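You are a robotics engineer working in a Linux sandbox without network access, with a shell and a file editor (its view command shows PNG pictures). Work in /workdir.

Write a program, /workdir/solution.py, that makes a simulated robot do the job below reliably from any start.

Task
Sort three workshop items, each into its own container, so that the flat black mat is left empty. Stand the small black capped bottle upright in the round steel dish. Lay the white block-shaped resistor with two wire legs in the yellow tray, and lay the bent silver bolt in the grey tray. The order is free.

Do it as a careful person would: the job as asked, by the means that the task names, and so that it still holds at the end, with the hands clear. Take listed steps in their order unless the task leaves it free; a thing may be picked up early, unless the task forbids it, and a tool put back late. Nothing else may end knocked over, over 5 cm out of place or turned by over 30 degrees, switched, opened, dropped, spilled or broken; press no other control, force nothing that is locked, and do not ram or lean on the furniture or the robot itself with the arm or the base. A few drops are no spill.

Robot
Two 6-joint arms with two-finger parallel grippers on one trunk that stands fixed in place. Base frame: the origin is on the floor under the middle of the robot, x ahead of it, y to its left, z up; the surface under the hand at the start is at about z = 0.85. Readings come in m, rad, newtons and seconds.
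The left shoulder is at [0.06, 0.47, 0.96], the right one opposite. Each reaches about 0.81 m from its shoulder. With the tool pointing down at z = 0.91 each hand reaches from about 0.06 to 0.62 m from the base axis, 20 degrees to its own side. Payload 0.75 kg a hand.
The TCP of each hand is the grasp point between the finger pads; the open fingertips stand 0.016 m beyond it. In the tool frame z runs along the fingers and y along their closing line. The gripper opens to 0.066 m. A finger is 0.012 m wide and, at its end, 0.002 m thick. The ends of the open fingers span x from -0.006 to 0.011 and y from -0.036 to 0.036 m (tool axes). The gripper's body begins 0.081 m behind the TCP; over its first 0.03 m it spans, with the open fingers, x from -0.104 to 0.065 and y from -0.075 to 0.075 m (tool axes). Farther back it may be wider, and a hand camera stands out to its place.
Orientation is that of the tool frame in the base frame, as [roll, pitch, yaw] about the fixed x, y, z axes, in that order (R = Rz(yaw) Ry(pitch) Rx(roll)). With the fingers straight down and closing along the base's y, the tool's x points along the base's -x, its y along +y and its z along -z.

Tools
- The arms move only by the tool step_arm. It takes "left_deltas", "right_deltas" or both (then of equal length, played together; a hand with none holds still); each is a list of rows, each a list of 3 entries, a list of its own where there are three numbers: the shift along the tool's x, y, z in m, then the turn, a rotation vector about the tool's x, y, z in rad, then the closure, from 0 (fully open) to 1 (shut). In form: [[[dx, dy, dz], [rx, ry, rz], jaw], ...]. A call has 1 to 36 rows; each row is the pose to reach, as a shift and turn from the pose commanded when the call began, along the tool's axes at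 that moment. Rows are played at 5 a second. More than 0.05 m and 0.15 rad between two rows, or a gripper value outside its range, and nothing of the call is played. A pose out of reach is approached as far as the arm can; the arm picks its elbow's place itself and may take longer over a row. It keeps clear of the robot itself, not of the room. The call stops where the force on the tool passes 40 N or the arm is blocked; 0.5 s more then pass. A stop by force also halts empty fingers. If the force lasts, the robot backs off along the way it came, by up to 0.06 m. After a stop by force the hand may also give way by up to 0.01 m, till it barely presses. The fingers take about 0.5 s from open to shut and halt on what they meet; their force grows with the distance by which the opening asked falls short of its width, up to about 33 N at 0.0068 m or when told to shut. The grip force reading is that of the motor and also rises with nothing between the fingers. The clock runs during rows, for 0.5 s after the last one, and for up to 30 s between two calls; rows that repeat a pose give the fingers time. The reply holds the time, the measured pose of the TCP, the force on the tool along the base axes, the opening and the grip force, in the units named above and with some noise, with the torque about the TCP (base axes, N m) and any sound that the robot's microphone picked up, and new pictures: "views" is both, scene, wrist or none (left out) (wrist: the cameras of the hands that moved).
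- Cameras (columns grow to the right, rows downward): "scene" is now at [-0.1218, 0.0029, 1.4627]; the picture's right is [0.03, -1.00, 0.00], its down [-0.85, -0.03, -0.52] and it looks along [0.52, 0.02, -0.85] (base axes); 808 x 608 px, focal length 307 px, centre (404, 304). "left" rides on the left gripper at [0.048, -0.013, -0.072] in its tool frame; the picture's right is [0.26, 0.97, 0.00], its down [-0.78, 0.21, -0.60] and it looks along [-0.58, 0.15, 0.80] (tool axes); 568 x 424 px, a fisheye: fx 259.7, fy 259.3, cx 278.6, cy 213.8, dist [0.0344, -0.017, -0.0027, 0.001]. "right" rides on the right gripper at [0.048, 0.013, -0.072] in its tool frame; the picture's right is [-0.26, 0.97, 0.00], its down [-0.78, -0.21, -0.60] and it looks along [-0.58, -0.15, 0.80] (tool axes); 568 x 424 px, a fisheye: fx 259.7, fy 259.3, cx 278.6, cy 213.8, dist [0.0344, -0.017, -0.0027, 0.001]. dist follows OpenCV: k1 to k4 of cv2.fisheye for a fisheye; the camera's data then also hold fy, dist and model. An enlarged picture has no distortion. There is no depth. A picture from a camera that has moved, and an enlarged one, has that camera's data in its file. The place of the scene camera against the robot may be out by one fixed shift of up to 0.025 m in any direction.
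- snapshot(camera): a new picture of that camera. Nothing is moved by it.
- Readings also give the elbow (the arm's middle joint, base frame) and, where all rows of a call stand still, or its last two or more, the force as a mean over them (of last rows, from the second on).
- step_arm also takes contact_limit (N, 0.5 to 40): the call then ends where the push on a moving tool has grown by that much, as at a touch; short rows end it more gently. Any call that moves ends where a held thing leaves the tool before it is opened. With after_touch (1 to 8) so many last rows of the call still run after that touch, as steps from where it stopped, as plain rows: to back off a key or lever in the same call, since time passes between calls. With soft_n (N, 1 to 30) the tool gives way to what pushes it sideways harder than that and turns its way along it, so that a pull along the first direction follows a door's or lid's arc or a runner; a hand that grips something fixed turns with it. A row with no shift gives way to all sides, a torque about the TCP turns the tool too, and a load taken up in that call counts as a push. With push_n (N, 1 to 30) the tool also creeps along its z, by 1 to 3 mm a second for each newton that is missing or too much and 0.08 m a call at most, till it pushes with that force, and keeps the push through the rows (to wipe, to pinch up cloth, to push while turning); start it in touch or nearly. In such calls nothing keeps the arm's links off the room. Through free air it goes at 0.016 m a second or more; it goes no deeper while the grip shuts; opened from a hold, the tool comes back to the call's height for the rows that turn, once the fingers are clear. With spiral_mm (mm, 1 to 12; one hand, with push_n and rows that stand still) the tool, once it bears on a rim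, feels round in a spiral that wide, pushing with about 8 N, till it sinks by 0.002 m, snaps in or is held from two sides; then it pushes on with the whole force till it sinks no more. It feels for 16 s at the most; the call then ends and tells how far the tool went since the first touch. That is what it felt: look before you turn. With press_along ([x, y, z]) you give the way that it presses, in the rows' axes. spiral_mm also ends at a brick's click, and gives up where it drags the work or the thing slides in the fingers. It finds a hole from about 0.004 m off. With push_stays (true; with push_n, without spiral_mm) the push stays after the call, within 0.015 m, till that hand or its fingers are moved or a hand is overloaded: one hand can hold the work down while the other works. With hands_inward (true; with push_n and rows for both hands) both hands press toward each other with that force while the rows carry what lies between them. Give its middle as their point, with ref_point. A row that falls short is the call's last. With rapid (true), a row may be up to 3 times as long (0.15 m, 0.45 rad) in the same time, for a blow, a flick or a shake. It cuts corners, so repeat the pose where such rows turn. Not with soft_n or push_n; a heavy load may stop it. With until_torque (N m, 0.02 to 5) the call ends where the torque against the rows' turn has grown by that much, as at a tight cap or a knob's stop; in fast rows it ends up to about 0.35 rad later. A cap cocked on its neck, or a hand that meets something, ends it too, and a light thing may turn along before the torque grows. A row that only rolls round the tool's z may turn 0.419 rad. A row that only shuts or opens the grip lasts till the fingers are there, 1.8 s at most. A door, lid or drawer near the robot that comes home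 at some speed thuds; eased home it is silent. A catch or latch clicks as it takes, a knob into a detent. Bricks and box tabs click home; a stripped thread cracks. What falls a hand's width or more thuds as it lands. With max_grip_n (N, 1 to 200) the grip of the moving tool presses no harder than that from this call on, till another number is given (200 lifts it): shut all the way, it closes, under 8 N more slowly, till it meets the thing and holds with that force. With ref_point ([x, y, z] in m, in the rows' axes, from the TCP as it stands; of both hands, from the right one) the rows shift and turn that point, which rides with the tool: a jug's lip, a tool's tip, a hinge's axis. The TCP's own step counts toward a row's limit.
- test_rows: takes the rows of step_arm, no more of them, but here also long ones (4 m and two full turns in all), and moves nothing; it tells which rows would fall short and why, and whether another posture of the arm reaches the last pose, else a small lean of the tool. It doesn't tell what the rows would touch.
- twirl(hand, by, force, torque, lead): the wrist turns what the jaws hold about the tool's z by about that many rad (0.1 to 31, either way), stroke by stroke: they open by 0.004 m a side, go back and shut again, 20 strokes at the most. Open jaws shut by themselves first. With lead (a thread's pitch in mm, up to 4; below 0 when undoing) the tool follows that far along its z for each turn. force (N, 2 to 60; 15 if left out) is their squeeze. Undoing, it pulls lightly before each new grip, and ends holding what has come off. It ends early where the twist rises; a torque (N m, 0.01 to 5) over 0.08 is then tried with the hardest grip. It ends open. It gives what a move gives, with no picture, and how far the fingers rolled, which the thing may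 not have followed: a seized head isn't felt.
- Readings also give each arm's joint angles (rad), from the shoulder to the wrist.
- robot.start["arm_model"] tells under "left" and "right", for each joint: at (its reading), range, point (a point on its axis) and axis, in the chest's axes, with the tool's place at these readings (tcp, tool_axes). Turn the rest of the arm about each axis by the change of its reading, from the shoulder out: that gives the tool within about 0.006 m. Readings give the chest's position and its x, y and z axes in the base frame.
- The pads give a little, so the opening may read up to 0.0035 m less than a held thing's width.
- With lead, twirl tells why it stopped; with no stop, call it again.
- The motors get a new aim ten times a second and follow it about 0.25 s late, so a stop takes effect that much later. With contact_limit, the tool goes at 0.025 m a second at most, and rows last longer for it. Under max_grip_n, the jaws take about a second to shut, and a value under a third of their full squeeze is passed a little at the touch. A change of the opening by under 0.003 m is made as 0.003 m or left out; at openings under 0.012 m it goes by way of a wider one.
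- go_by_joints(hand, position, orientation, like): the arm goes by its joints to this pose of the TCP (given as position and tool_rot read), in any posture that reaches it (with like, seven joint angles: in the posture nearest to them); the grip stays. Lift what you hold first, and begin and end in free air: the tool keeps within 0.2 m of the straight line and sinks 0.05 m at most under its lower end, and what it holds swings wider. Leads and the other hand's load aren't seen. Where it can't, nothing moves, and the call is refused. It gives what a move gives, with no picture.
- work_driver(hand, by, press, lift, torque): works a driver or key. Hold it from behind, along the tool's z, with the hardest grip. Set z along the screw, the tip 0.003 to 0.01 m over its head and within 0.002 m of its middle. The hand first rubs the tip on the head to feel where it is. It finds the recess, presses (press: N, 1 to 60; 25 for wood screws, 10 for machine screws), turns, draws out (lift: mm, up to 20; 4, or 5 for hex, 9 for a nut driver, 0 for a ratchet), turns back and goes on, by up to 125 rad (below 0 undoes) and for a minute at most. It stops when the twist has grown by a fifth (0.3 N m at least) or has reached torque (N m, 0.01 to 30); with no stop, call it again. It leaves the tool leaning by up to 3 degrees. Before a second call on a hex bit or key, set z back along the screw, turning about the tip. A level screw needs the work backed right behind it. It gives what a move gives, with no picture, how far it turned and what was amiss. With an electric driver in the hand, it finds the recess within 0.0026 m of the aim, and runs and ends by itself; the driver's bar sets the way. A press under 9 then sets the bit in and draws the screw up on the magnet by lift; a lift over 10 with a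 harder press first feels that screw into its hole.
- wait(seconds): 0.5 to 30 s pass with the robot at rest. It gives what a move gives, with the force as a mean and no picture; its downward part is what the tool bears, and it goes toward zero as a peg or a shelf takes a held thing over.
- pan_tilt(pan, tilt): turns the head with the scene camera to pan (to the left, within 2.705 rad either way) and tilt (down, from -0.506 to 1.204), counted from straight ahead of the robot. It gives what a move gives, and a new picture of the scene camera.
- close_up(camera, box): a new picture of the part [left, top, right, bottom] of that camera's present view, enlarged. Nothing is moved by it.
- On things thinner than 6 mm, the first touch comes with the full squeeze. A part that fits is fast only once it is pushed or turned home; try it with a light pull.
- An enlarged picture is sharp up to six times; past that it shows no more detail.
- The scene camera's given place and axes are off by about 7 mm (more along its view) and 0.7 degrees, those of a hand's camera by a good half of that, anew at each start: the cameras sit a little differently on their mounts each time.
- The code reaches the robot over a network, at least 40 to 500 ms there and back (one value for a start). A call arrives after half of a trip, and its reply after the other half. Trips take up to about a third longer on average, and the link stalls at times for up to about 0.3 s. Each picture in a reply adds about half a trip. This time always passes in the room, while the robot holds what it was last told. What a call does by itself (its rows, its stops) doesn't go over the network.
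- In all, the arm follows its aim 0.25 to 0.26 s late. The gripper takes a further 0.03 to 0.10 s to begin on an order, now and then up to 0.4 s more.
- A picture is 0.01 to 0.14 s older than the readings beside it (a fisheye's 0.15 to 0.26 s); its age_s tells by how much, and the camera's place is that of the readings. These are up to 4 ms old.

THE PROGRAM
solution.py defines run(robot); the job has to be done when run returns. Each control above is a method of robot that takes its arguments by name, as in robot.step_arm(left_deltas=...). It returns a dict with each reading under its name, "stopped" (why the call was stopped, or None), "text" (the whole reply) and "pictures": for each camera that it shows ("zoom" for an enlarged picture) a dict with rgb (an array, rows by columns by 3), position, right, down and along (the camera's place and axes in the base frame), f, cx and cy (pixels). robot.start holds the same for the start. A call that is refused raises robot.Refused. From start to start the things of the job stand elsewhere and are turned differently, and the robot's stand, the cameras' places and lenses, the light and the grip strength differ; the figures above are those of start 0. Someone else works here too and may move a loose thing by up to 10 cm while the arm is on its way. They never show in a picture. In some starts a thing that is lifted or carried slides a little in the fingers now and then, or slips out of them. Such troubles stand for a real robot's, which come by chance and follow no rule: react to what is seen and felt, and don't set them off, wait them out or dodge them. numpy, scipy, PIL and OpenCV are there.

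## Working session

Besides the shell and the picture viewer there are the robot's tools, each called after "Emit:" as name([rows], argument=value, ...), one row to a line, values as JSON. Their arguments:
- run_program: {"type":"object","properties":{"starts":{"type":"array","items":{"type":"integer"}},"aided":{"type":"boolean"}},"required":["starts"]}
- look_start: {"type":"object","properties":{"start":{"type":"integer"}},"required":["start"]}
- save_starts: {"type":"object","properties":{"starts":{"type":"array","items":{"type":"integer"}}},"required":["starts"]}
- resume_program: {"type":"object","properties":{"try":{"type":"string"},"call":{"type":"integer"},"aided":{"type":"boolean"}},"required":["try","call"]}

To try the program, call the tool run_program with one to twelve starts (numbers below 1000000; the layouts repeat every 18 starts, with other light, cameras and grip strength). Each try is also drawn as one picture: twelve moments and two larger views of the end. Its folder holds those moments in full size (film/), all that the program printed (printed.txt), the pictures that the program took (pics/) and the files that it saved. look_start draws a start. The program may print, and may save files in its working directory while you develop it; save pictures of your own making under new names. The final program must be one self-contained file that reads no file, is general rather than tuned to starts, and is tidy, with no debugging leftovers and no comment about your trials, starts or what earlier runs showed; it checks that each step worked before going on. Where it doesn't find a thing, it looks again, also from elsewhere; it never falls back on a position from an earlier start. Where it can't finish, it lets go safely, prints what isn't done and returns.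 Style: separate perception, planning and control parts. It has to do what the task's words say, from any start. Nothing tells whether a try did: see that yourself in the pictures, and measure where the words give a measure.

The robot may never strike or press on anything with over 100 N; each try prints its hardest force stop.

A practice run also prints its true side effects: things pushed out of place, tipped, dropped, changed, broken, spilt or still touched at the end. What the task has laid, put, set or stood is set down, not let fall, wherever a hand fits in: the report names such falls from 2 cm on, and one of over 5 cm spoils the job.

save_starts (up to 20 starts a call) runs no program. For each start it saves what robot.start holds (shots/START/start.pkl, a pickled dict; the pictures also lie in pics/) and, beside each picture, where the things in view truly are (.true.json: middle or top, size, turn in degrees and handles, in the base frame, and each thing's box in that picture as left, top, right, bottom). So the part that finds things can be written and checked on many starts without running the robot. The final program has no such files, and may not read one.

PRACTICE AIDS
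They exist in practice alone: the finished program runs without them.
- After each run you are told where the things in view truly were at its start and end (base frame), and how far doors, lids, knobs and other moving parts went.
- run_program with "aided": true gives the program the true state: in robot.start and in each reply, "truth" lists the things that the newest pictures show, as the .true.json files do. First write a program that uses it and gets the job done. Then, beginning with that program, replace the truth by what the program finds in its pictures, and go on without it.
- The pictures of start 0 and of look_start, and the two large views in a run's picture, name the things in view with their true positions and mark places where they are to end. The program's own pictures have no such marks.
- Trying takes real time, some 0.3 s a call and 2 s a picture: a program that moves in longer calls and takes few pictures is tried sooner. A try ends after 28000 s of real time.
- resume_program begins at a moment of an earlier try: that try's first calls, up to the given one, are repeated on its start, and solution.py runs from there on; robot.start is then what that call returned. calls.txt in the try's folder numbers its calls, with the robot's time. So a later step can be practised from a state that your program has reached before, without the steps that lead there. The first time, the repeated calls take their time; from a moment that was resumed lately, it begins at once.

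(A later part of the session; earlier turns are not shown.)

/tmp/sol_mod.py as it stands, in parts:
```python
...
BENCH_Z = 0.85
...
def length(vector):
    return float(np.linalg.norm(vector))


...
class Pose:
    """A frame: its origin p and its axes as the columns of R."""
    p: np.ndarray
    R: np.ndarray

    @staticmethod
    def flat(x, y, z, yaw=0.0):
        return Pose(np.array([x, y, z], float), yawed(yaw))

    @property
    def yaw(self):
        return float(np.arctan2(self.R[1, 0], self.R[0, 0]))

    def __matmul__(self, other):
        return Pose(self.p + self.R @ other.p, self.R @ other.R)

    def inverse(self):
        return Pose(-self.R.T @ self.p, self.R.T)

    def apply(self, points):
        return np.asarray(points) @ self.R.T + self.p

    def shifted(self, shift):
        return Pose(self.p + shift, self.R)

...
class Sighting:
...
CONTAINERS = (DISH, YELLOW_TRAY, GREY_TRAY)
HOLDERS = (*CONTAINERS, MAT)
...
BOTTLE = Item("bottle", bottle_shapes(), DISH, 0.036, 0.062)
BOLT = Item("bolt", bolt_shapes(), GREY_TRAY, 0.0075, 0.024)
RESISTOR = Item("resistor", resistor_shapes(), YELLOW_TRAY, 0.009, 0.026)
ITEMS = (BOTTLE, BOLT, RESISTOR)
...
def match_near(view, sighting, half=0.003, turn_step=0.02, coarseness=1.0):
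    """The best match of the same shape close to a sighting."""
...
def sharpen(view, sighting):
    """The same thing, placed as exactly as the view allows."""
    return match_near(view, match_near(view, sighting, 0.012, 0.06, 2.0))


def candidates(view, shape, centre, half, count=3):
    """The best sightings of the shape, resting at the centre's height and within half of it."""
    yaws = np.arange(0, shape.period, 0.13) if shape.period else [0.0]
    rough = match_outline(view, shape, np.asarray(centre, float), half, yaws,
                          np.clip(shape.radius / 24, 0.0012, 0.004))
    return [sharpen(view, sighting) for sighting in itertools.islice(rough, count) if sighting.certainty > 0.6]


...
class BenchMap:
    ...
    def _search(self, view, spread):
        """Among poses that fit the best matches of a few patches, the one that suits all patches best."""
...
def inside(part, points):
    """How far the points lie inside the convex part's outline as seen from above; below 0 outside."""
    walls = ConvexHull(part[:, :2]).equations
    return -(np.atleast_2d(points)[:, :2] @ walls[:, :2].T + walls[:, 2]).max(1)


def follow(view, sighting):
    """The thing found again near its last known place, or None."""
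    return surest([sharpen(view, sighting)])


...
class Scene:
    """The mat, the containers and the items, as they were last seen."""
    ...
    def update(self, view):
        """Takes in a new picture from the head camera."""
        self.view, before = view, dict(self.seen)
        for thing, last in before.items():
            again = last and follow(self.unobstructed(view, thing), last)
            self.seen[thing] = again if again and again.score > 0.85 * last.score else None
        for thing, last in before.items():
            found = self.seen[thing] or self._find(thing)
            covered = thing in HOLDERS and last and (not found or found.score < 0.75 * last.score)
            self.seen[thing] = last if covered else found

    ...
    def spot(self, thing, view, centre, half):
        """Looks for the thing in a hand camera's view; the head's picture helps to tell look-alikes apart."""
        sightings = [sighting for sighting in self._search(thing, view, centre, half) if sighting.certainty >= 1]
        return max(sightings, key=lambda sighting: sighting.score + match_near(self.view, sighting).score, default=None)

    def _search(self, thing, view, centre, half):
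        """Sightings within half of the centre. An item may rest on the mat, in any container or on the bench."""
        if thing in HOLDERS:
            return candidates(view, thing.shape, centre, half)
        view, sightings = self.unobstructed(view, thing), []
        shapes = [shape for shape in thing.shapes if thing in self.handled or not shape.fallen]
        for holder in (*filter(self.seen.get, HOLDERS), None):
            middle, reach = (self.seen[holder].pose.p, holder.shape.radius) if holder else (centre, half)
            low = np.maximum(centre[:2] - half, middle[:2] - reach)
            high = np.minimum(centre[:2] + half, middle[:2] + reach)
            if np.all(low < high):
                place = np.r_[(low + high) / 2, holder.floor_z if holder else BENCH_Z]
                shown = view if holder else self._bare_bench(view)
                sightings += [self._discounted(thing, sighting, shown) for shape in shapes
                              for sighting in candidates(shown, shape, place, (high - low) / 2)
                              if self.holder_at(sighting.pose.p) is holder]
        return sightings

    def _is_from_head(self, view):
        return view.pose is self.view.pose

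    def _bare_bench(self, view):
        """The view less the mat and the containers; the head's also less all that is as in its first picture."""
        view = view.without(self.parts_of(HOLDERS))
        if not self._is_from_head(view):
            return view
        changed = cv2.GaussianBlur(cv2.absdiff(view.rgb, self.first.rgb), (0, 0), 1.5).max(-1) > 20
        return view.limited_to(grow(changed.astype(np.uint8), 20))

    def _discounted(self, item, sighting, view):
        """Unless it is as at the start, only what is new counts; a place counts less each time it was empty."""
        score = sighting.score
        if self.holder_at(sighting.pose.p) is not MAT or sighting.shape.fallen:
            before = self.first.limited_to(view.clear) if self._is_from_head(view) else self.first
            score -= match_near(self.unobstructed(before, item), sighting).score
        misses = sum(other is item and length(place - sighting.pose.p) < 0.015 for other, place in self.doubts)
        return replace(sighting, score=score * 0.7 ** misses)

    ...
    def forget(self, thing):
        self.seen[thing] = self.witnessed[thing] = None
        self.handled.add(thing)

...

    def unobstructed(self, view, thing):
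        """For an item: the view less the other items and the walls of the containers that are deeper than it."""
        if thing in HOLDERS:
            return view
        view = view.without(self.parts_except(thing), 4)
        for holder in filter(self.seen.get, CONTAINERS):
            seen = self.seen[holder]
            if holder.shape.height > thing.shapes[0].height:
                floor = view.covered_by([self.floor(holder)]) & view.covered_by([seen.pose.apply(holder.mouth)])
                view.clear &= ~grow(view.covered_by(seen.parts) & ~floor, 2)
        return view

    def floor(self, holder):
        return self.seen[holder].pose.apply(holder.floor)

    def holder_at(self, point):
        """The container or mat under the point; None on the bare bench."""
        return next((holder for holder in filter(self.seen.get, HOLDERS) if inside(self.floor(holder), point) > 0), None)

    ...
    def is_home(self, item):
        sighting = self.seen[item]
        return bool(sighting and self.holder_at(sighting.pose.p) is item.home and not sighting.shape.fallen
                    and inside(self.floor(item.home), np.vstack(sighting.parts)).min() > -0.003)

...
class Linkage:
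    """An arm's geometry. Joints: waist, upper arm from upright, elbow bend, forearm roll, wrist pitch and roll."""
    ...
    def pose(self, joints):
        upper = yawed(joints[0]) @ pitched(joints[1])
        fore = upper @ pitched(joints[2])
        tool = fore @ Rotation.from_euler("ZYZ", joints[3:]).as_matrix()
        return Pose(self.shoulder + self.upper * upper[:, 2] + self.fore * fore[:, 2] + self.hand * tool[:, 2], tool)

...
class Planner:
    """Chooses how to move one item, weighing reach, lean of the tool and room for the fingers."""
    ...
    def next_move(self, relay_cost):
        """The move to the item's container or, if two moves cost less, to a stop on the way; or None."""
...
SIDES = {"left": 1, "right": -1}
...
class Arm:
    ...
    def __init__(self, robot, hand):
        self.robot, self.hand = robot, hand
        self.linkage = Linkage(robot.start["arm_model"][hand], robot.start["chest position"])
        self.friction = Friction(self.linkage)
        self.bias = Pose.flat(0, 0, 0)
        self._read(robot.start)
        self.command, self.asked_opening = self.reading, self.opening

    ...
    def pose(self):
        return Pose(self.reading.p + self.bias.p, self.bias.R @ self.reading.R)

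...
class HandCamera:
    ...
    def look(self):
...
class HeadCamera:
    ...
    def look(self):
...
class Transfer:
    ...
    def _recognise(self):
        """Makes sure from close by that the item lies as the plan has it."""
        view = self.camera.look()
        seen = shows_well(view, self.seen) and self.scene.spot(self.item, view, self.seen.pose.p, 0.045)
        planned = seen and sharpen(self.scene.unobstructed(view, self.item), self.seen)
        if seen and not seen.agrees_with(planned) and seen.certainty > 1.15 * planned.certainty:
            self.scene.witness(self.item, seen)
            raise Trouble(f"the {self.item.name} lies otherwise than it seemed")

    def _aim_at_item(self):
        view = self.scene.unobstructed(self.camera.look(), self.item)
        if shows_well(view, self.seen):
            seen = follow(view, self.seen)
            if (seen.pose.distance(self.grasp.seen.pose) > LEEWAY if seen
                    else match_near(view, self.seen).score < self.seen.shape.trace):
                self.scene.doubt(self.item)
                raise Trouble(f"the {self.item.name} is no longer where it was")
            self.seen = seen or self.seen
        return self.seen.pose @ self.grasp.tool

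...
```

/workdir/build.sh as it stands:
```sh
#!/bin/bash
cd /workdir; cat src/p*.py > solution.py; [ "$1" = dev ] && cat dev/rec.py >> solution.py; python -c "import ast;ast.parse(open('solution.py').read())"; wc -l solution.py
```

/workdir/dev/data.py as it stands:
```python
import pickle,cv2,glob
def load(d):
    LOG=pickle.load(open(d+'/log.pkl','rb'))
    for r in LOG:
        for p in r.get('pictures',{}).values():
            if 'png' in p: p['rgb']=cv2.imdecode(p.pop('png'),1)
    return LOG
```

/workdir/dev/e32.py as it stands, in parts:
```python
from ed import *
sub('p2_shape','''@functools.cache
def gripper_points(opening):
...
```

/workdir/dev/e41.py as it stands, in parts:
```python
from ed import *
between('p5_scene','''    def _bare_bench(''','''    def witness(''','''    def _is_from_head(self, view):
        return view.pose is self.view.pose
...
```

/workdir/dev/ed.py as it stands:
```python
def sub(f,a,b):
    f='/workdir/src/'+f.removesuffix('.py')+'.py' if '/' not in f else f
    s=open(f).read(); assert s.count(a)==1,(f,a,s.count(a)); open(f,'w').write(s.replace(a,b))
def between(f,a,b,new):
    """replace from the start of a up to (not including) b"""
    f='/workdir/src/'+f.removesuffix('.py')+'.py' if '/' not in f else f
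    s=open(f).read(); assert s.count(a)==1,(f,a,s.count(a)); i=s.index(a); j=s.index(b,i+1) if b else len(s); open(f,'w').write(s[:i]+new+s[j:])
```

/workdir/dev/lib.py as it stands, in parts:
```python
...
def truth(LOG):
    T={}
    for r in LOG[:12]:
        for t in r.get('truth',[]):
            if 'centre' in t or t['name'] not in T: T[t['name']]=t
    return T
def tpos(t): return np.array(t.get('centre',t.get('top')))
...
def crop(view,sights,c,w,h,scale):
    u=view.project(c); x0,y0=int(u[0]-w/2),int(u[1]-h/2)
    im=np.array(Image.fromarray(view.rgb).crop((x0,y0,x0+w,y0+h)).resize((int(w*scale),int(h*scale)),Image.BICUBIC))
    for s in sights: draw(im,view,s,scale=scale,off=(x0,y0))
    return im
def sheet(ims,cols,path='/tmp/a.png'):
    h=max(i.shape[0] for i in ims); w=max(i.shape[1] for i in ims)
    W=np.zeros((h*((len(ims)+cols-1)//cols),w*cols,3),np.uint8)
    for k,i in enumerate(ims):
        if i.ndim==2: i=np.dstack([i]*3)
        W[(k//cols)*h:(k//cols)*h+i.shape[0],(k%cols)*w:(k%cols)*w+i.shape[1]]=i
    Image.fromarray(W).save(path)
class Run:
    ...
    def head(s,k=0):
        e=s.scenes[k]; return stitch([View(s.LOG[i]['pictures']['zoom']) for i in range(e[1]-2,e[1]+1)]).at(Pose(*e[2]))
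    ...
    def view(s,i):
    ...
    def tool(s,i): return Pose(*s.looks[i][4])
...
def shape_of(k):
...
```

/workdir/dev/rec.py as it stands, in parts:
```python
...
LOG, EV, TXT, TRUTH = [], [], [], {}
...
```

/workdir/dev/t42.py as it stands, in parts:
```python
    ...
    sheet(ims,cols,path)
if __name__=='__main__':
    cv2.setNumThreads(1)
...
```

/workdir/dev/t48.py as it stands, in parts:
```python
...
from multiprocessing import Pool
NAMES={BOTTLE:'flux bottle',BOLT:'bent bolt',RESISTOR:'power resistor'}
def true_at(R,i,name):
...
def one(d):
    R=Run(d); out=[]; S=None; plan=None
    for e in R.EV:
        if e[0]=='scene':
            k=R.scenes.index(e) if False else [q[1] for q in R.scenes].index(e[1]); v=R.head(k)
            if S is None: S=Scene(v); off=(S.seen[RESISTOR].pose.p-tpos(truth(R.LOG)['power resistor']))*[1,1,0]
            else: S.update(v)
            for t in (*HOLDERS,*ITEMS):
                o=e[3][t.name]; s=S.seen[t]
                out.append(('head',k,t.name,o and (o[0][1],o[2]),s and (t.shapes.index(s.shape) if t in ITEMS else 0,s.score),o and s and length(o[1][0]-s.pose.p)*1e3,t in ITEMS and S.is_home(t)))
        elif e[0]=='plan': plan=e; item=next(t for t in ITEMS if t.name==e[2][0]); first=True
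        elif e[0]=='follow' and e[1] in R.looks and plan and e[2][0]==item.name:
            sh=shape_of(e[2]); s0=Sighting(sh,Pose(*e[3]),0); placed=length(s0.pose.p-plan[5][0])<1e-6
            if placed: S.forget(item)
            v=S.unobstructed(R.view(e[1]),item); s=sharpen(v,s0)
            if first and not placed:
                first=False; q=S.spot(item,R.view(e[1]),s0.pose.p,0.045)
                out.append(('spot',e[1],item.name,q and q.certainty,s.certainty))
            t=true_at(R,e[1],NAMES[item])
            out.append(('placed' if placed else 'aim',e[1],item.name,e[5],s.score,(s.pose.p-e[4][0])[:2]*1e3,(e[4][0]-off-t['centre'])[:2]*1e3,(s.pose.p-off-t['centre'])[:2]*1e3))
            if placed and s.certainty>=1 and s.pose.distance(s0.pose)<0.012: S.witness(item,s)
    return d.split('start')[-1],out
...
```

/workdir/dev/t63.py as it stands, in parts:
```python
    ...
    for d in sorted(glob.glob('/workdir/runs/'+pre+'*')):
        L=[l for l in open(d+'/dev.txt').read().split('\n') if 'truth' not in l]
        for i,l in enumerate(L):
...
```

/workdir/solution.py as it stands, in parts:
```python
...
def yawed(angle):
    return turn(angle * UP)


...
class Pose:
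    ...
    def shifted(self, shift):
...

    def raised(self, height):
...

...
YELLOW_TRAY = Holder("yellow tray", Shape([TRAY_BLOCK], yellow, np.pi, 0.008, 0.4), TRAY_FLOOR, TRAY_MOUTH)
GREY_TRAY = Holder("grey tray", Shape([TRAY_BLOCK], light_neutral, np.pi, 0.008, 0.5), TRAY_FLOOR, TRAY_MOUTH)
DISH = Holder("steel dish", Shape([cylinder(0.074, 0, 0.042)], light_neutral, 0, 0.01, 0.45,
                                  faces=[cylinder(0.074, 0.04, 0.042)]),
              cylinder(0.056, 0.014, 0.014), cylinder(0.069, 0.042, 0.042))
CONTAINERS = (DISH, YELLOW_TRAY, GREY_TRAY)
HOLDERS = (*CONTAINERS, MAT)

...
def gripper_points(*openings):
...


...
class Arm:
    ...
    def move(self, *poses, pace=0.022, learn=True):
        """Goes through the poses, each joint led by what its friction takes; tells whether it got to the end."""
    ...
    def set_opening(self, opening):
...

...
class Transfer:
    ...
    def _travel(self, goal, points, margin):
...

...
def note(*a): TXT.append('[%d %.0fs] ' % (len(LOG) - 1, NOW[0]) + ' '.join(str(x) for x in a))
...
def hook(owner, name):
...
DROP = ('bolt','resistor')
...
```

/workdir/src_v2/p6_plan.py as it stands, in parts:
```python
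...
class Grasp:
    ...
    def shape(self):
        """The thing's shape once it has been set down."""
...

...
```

```bash
cd /workdir/dev; cat > e42.py <<'E'
from ed import *
sub('p5_scene','''again = last and follow(self.unobstructed(view, thing), last)''','''again = last and follow(self.unobstructed(view, thing, last.pose.p[2]), last)''')
between('p5_scene','''    def _search(self, thing''','''    def _is_from_head(''','''    def _search(self, thing, view, centre, half):
        """Sightings within half of the centre."""
        if thing in HOLDERS:
            return candidates(view, thing.shape, centre, half)
        shapes = [shape for shape in thing.shapes if thing in self.handled or not shape.fallen]
        sightings = []
        for holder, z in self._supports(thing, view):
            middle, reach = (self.seen[holder].pose.p, holder.shape.radius) if holder else (centre, half)
            low = np.maximum(centre[:2] - half, middle[:2] - reach)
            high = np.minimum(centre[:2] + half, middle[:2] + reach)
            if np.all(low < high):
                shown = self.unobstructed(view if holder else self._bare_bench(view), thing, z)
                sightings += [self._discounted(thing, sighting, shown) for shape in shapes
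                              for sighting in candidates(shown, shape, np.r_[(low + high) / 2, z], (high - low) / 2)
                              if self._rests_on(sighting, holder)]
        return sightings

    def _supports(self, item, view):
        """What the item may rest on, and how high. It takes a hand camera to tell that it lies across a rim."""
        supports = [(None, BENCH_Z), *((holder, holder.floor_z) for holder in filter(self.seen.get, HOLDERS))]
        if item in self.handled and item is not BOTTLE and not self._is_from_head(view):
            supports += [(holder, holder.rim_z) for holder in filter(self.seen.get, CONTAINERS)]
        return supports

    def _rests_on(self, sighting, holder):
        if holder and sighting.pose.p[2] > holder.floor_z + 0.001:
            within = inside(self.seen[holder].pose.apply(holder.mouth), np.vstack(sighting.parts))
            return within.min() < 0 < within.max() + 0.004
        return self.holder_at(sighting.pose.p) is holder

''')
sub('p5_scene','''match_near(self.unobstructed(before, item), sighting)''','''match_near(self.unobstructed(before, item, sighting.pose.p[2]), sighting)''')
sub('p5_scene','''    def unobstructed(self, view, thing):
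        """For an item: the view less the other items and the walls of the containers that are deeper than it."""''','''    def unobstructed(self, view, thing, z):
        """For an item that rests at height z: the view less the other items and the walls that rise above it."""''')
sub('p5_scene','''if holder.shape.height > thing.shapes[0].height:''','''if holder.rim_z > z + thing.shapes[0].height:''')
sub('p5_scene','''        return bool(sighting and self.holder_at(sighting.pose.p) is item.home and not sighting.shape.fallen
                    and inside(self.floor(item.home), np.vstack(sighting.parts)).min() > -0.003)''','''        if not (sighting and self.seen[home]) or sighting.shape.fallen:
            return False
        return (abs(sighting.pose.p[2] - home.floor_z) < 0.001
                and inside(self.floor(home), np.vstack(sighting.parts)).min() > -0.003)''')
sub('p5_scene','''        sighting = self.seen[item]
        if not''','''        sighting, home = self.seen[item], item.home
        if not''')
sub('p2_shape','''    @property
    def depth(self):
        return self.shape.height - self.floor[:, 2].max()
''','''    @property
    def rim_z(self):
        return BENCH_Z + self.shape.height

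    @property
    def depth(self):
        return self.rim_z - self.floor_z
''')
sub('p8_task','''sharpen(self.scene.unobstructed(view, self.item), self.seen)''','''sharpen(self.scene.unobstructed(view, self.item, self.seen.pose.p[2]), self.seen)''')
sub('p8_task','''        view = self.scene.unobstructed(self.camera.look(), self.item)
        if shows_well''','''        view = self.scene.unobstructed(self.camera.look(), self.item, self.seen.pose.p[2])
        if shows_well''')
sub('p8_task','''        view = self.scene.unobstructed(self.camera.look(), self.item)
        seen = follow''','''        view = self.scene.unobstructed(self.camera.look(), self.item, target.pose.p[2])
        seen = follow''')
sub('/workdir/dev/t48.py','S.unobstructed(R.view(e[1]),item)','S.unobstructed(R.view(e[1]),item,s0.pose.p[2])')
E
python e42.py; cat > t64.py <<'E'
from lib import *
import re
ims=[]
for st,item,nm in (('110',BOLT,'bent bolt'),('114',RESISTOR,'power resistor')):
    R=Run(st); S=None
    spots=[int(l[1:].split()[0]) for l in open(R.d+'/dev.txt') if ' spot '+item.name in l]
    for e in R.EV:
        if e[0]=='scene':
            v=R.head([q[1] for q in R.scenes].index(e[1]))
            if S is None: S=Scene(v); off=(S.seen[RESISTOR].pose.p-tpos(truth(R.LOG)['power resistor']))*[1,1,0]
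            else: S.update(v)
        elif e[0]=='plan':
            it=next(t for t in ITEMS if t.name==e[2][0]); c=S.seen[it] and S.seen[it].pose.p
            if not (it is item and item in S.handled): pend=it; S.forget(it)
        elif e[0]=='look' and e[1] in spots[1:4] and c is not None:
            v=R.view(e[1]); t=[t for r in R.LOG[:e[1]+1] for t in r.get('truth',[]) if t['name']==nm and 'centre' in t][-1]
            print(st,e[1],'true',(t['centre']+off)*1e3,t['yaw'])
            ss=S._search(item,v,c,0.045)
            for s in sorted(ss,key=lambda s:-s.score)[:5]: print('   ',s.pose.p*1e3,'y%.0f'%np.degrees(s.pose.yaw),item.shapes.index(s.shape),'%.2f head %.2f'%(s.score,match_near(S.view,s).score))
            s=S.spot(item,v,c,0.045); ims.append(crop(v,[s] if s else [],c,340,280,1.3))
            if s:
                keep=S.seen[item]; S.seen[item]=s
                m=Planner({h:Linkage(R.LOG[0]['arm_model'][h],R.LOG[0]['chest position']) for h in SIDES},S,item).next_move(2.5); print('   plan',m and (m.cost,m.grasp.hand)); S.seen[item]=keep
sheet(ims,3)
E
python t64.py
```

```text
110 80 true [ 376.84 -287.47  874.  ] 3.0
    [ 356.65 -295.13  852.  ] y-6 1 0.72 head 0.10
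    [ 371.44 -282.76  852.  ] y103 0 0.71 head 0.07
    [ 352.14 -295.7   852.  ] y3 0 0.64 head 0.09
    [ 379.41 -275.42  870.  ] y79 1 0.40 head 0.29
    [ 362.67 -262.23  870.  ] y-98 0 0.39 head 0.20
   plan (np.float64(3.0523794105131095), 'right')
110 88 true [ 376.84 -287.47  874.  ] 3.0
    [ 356.08 -295.29  852.  ] y-12 0 0.59 head 0.10
    [ 352.07 -291.77  852.  ] y-3 1 0.42 head 0.13
    [ 378.94 -276.42  870.  ] y78 1 0.35 head 0.31
    [ 384.2  -256.38  850.  ] y-143 0 0.32 head 0.21
    [ 380.43 -257.45  850.  ] y-143 1 0.32 head 0.17
   plan (np.float64(2.374019416032912), 'right')
110 154 true [ 371.84 -282.47  874.  ] 10.0
114 133 true [ 484.69 -175.84  874.  ] -129.0
    [ 486.91 -174.72  870.  ] y51 0 0.80 head 0.63
    [ 492.86 -157.26  850.  ] y47 0 0.56 head 0.00
   plan (np.float64(0.5832812121387061), 'right')
114 141 true [ 484.69 -174.84  874.  ] -129.0
    [ 495.2  -157.44  850.  ] y45 0 0.80 head 0.00
    [ 486.41 -175.4   870.  ] y51 0 0.79 head 0.63
   plan (np.float64(0.5832750364994428), 'right')
114 149 true [ 483.69 -175.84  874.  ] -129.0
    [ 484.45 -176.79  870.  ] y51 0 0.83 head 0.63
    [ 494.7  -155.03  850.  ] y47 0 0.73 head 0.00
   plan (np.float64(0.40821913886883265), 'right')
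```

View /tmp/a.png

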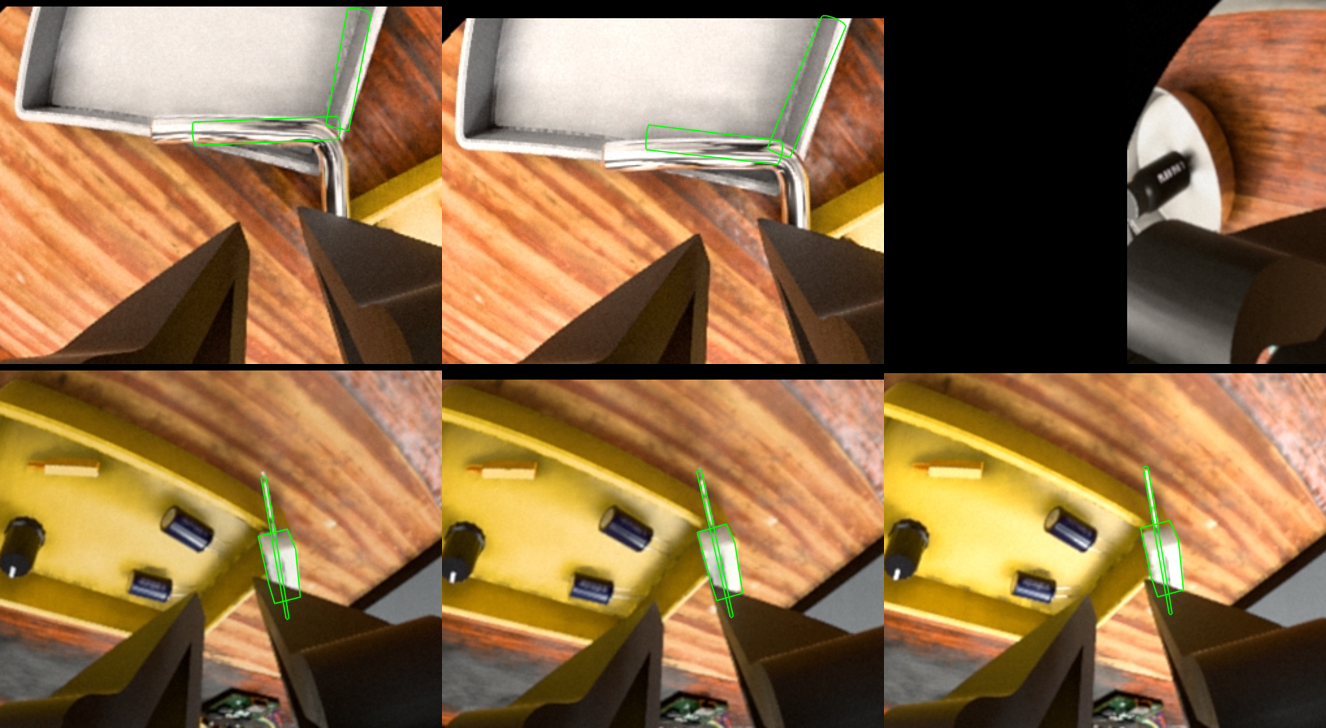

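```bash
cd /workdir/dev; cat > t65.py <<'E'
# rim-level ghosts in hand views over the trays
from lib import *
from multiprocessing import Pool
def one(d):
    R=Run(d); S=Scene(R.head(0)); out=[]
    S.handled|={BOLT,RESISTOR}
    for e in R.EV:
        if e[0]=='scene' and e[1]!=R.scenes[0][1]:
            v=R.head([q[1] for q in R.scenes].index(e[1])); S.view=v
            for t in (*HOLDERS,*ITEMS):
                q=e[3][t.name]; S.seen[t]=q and Sighting(shape_of(q[0]),Pose(*q[1]),q[2])
        if e[0]=='look' and e[5]>0.012:
            v=R.view(e[1]); tool=R.tool(e[1])
            for tray in CONTAINERS:
                c=S.seen[tray].pose.p
                if length((tool.p-c)[:2])<0.13 and tool.p[2]>0.89:
                    for item in (BOLT,RESISTOR):
                        ss=[s for s in S._search(item,v,c,0.08) if s.pose.p[2]>0.8695]
                        b=max(ss,key=lambda s:s.score,default=None)
                        out.append((d[-3:],e[1],tray.name,item.name,b.score if b else 0,match_near(S.view,b).score if b else 0, b and (b.pose.p,b.pose.yaw,item.shapes.index(b.shape))))
    return out
if __name__=='__main__':
    cv2.setNumThreads(1)
    O=sum(Pool(2).map(one,sorted(glob.glob('/workdir/runs/016*')),1),[])
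    for item in ('bolt','resistor'):
        for tray in CONTAINERS:
            A=np.array([o[4:6] for o in O if o[3]==item and o[2]==tray.name]); print(item,tray.name,len(A),(A[:,0]>0.3).sum(),np.sort(A[:,0])[::-1][:8], A[np.argsort(-A[:,0])[:8],1])
E
time python t65.py
```

```text
bolt steel dish 58 43 [0.57 0.57 0.56 0.53 0.52 0.49 0.48 0.47] [0.04 0.04 0.05 0.04 0.04 0.05 0.05 0.  ]
bolt yellow tray 38 19 [0.55 0.52 0.51 0.49 0.49 0.48 0.46 0.45] [0.08 0.11 0.12 0.1  0.17 0.1  0.22 0.09]
bolt grey tray 19 9 [0.61 0.55 0.45 0.43 0.38 0.38 0.38 0.32] [0.24 0.07 0.18 0.1  0.09 0.19 0.17 0.18]
resistor steel dish 58 26 [0.69 0.62 0.62 0.49 0.48 0.47 0.46 0.46] [0.   0.   0.05 0.   0.   0.   0.   0.  ]
resistor yellow tray 38 7 [0.42 0.42 0.41 0.39 0.35 0.34 0.34 0.29] [0.   0.   0.09 0.   0.   0.   0.01 0.  ]
resistor grey tray 19 12 [0.61 0.51 0.48 0.48 0.47 0.44 0.43 0.43] [0.01 0.07 0.   0.19 0.01 0.   0.   0.  ]
real	5m4.345s
user	9m5.157s
sys	0m4.013s
```

```bash
cd /workdir/dev; cat > e43.py <<'E'
from ed import *
between('p5_scene','''    def _supports(self, item''','''    def _is_from_head(''','''    def _supports(self, item, view):
        """What the item may rest on, and how high. It takes a hand camera to tell that it lies across a rim."""
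        supports = [(None, BENCH_Z), *((holder, holder.floor_z) for holder in filter(self.seen.get, HOLDERS))]
        if item in self.handled and item is not BOTTLE and not self._is_from_head(view):
            supports += [(tray, tray.rim_z) for tray in filter(self.seen.get, TRAYS)]
        return supports

    def _rests_on(self, sighting, holder):
        """A rim itself resembles the thin items, so the head has to see an item there as well."""
        if not holder or sighting.pose.p[2] < holder.floor_z + 0.001:
            return self.holder_at(sighting.pose.p) is holder
        within = inside(self.seen[holder].pose.apply(holder.mouth), np.vstack(sighting.parts))
        return within.min() < 0 < within.max() + 0.004 and match_near(self.view, sighting).certainty >= 1

''')
sub('p2_shape','''CONTAINERS = (DISH, YELLOW_TRAY, GREY_TRAY)
''','''TRAYS = (YELLOW_TRAY, GREY_TRAY)
CONTAINERS = (DISH, *TRAYS)
''')
E
python e43.py; python t64.py | head -20; cd ..; cat > dev/sab2.py <<'E'

# ---- development: staged drops over the rim of the tray ----
DONE = set()
@hook(Transfer, '_set_down')
def _(old, s, goal, container=None):
    a = s.arm
    if container and s.item is not BOTTLE and s.item not in DONE:
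        DONE.add(s.item)
        rng = np.random.default_rng(int(LOG[0]['pictures']['scene']['rgb'][::7, ::7].sum()) + len(DONE))
        tray = s.scene.seen[container].pose
        way = (s.seen.pose.p - tray.p) * [1, 1, 0]; way = yawed(rng.uniform(-0.5, 0.5)) @ way / length(way)
        local = np.abs(way @ tray.R)[:2]; dist = min(np.array([0.0485, 0.0335]) / np.maximum(local, 1e-3)) + rng.uniform(-0.012, 0.006)
        g = goal.raised(container.depth + s.grasp.headroom).shifted(way * dist)
        s._travel(g, np.vstack([gripper_points(s.item.width), *s.load]), s.grasp.headroom); note('STAGED DROP', s.item.name)
        a.set_opening(s.item.width + 0.006); a.move(a.pose.raised(0.02)); a.set_opening(0.0)
    old(s, goal, container)
E
./build.sh dev; (echo "ITEMS_ORDER = 0"; cat dev/sab2.py) >> solution.py
```

```text
110 80 true [ 376.84 -287.47  874.  ] 3.0
    [ 356.65 -295.13  852.  ] y-6 1 0.72 head 0.10
    [ 371.44 -282.76  852.  ] y103 0 0.71 head 0.07
    [ 352.14 -295.7   852.  ] y3 0 0.64 head 0.09
    [ 378.88 -279.63  870.  ] y84 0 0.36 head 0.33
    [ 386.72 -252.58  850.  ] y-132 1 0.33 head 0.28
   plan (np.float64(3.0523794105131095), 'right')
110 88 true [ 376.84 -287.47  874.  ] 3.0
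    [ 356.08 -295.29  852.  ] y-12 0 0.59 head 0.10
    [ 352.07 -291.77  852.  ] y-3 1 0.42 head 0.13
    [ 378.94 -276.42  870.  ] y78 1 0.35 head 0.31
    [ 384.2  -256.38  850.  ] y-143 0 0.32 head 0.21
    [ 380.43 -257.45  850.  ] y-143 1 0.32 head 0.17
   plan (np.float64(2.374019416032912), 'right')
110 154 true [ 371.84 -282.47  874.  ] 10.0
114 133 true [ 484.69 -175.84  874.  ] -129.0
    [ 486.91 -174.72  870.  ] y51 0 0.80 head 0.63
    [ 492.86 -157.26  850.  ] y47 0 0.56 head 0.00
   plan (np.float64(0.5832812121387061), 'right')
114 141 true [ 484.69 -174.84  874.  ] -129.0
1770 solution.py
```

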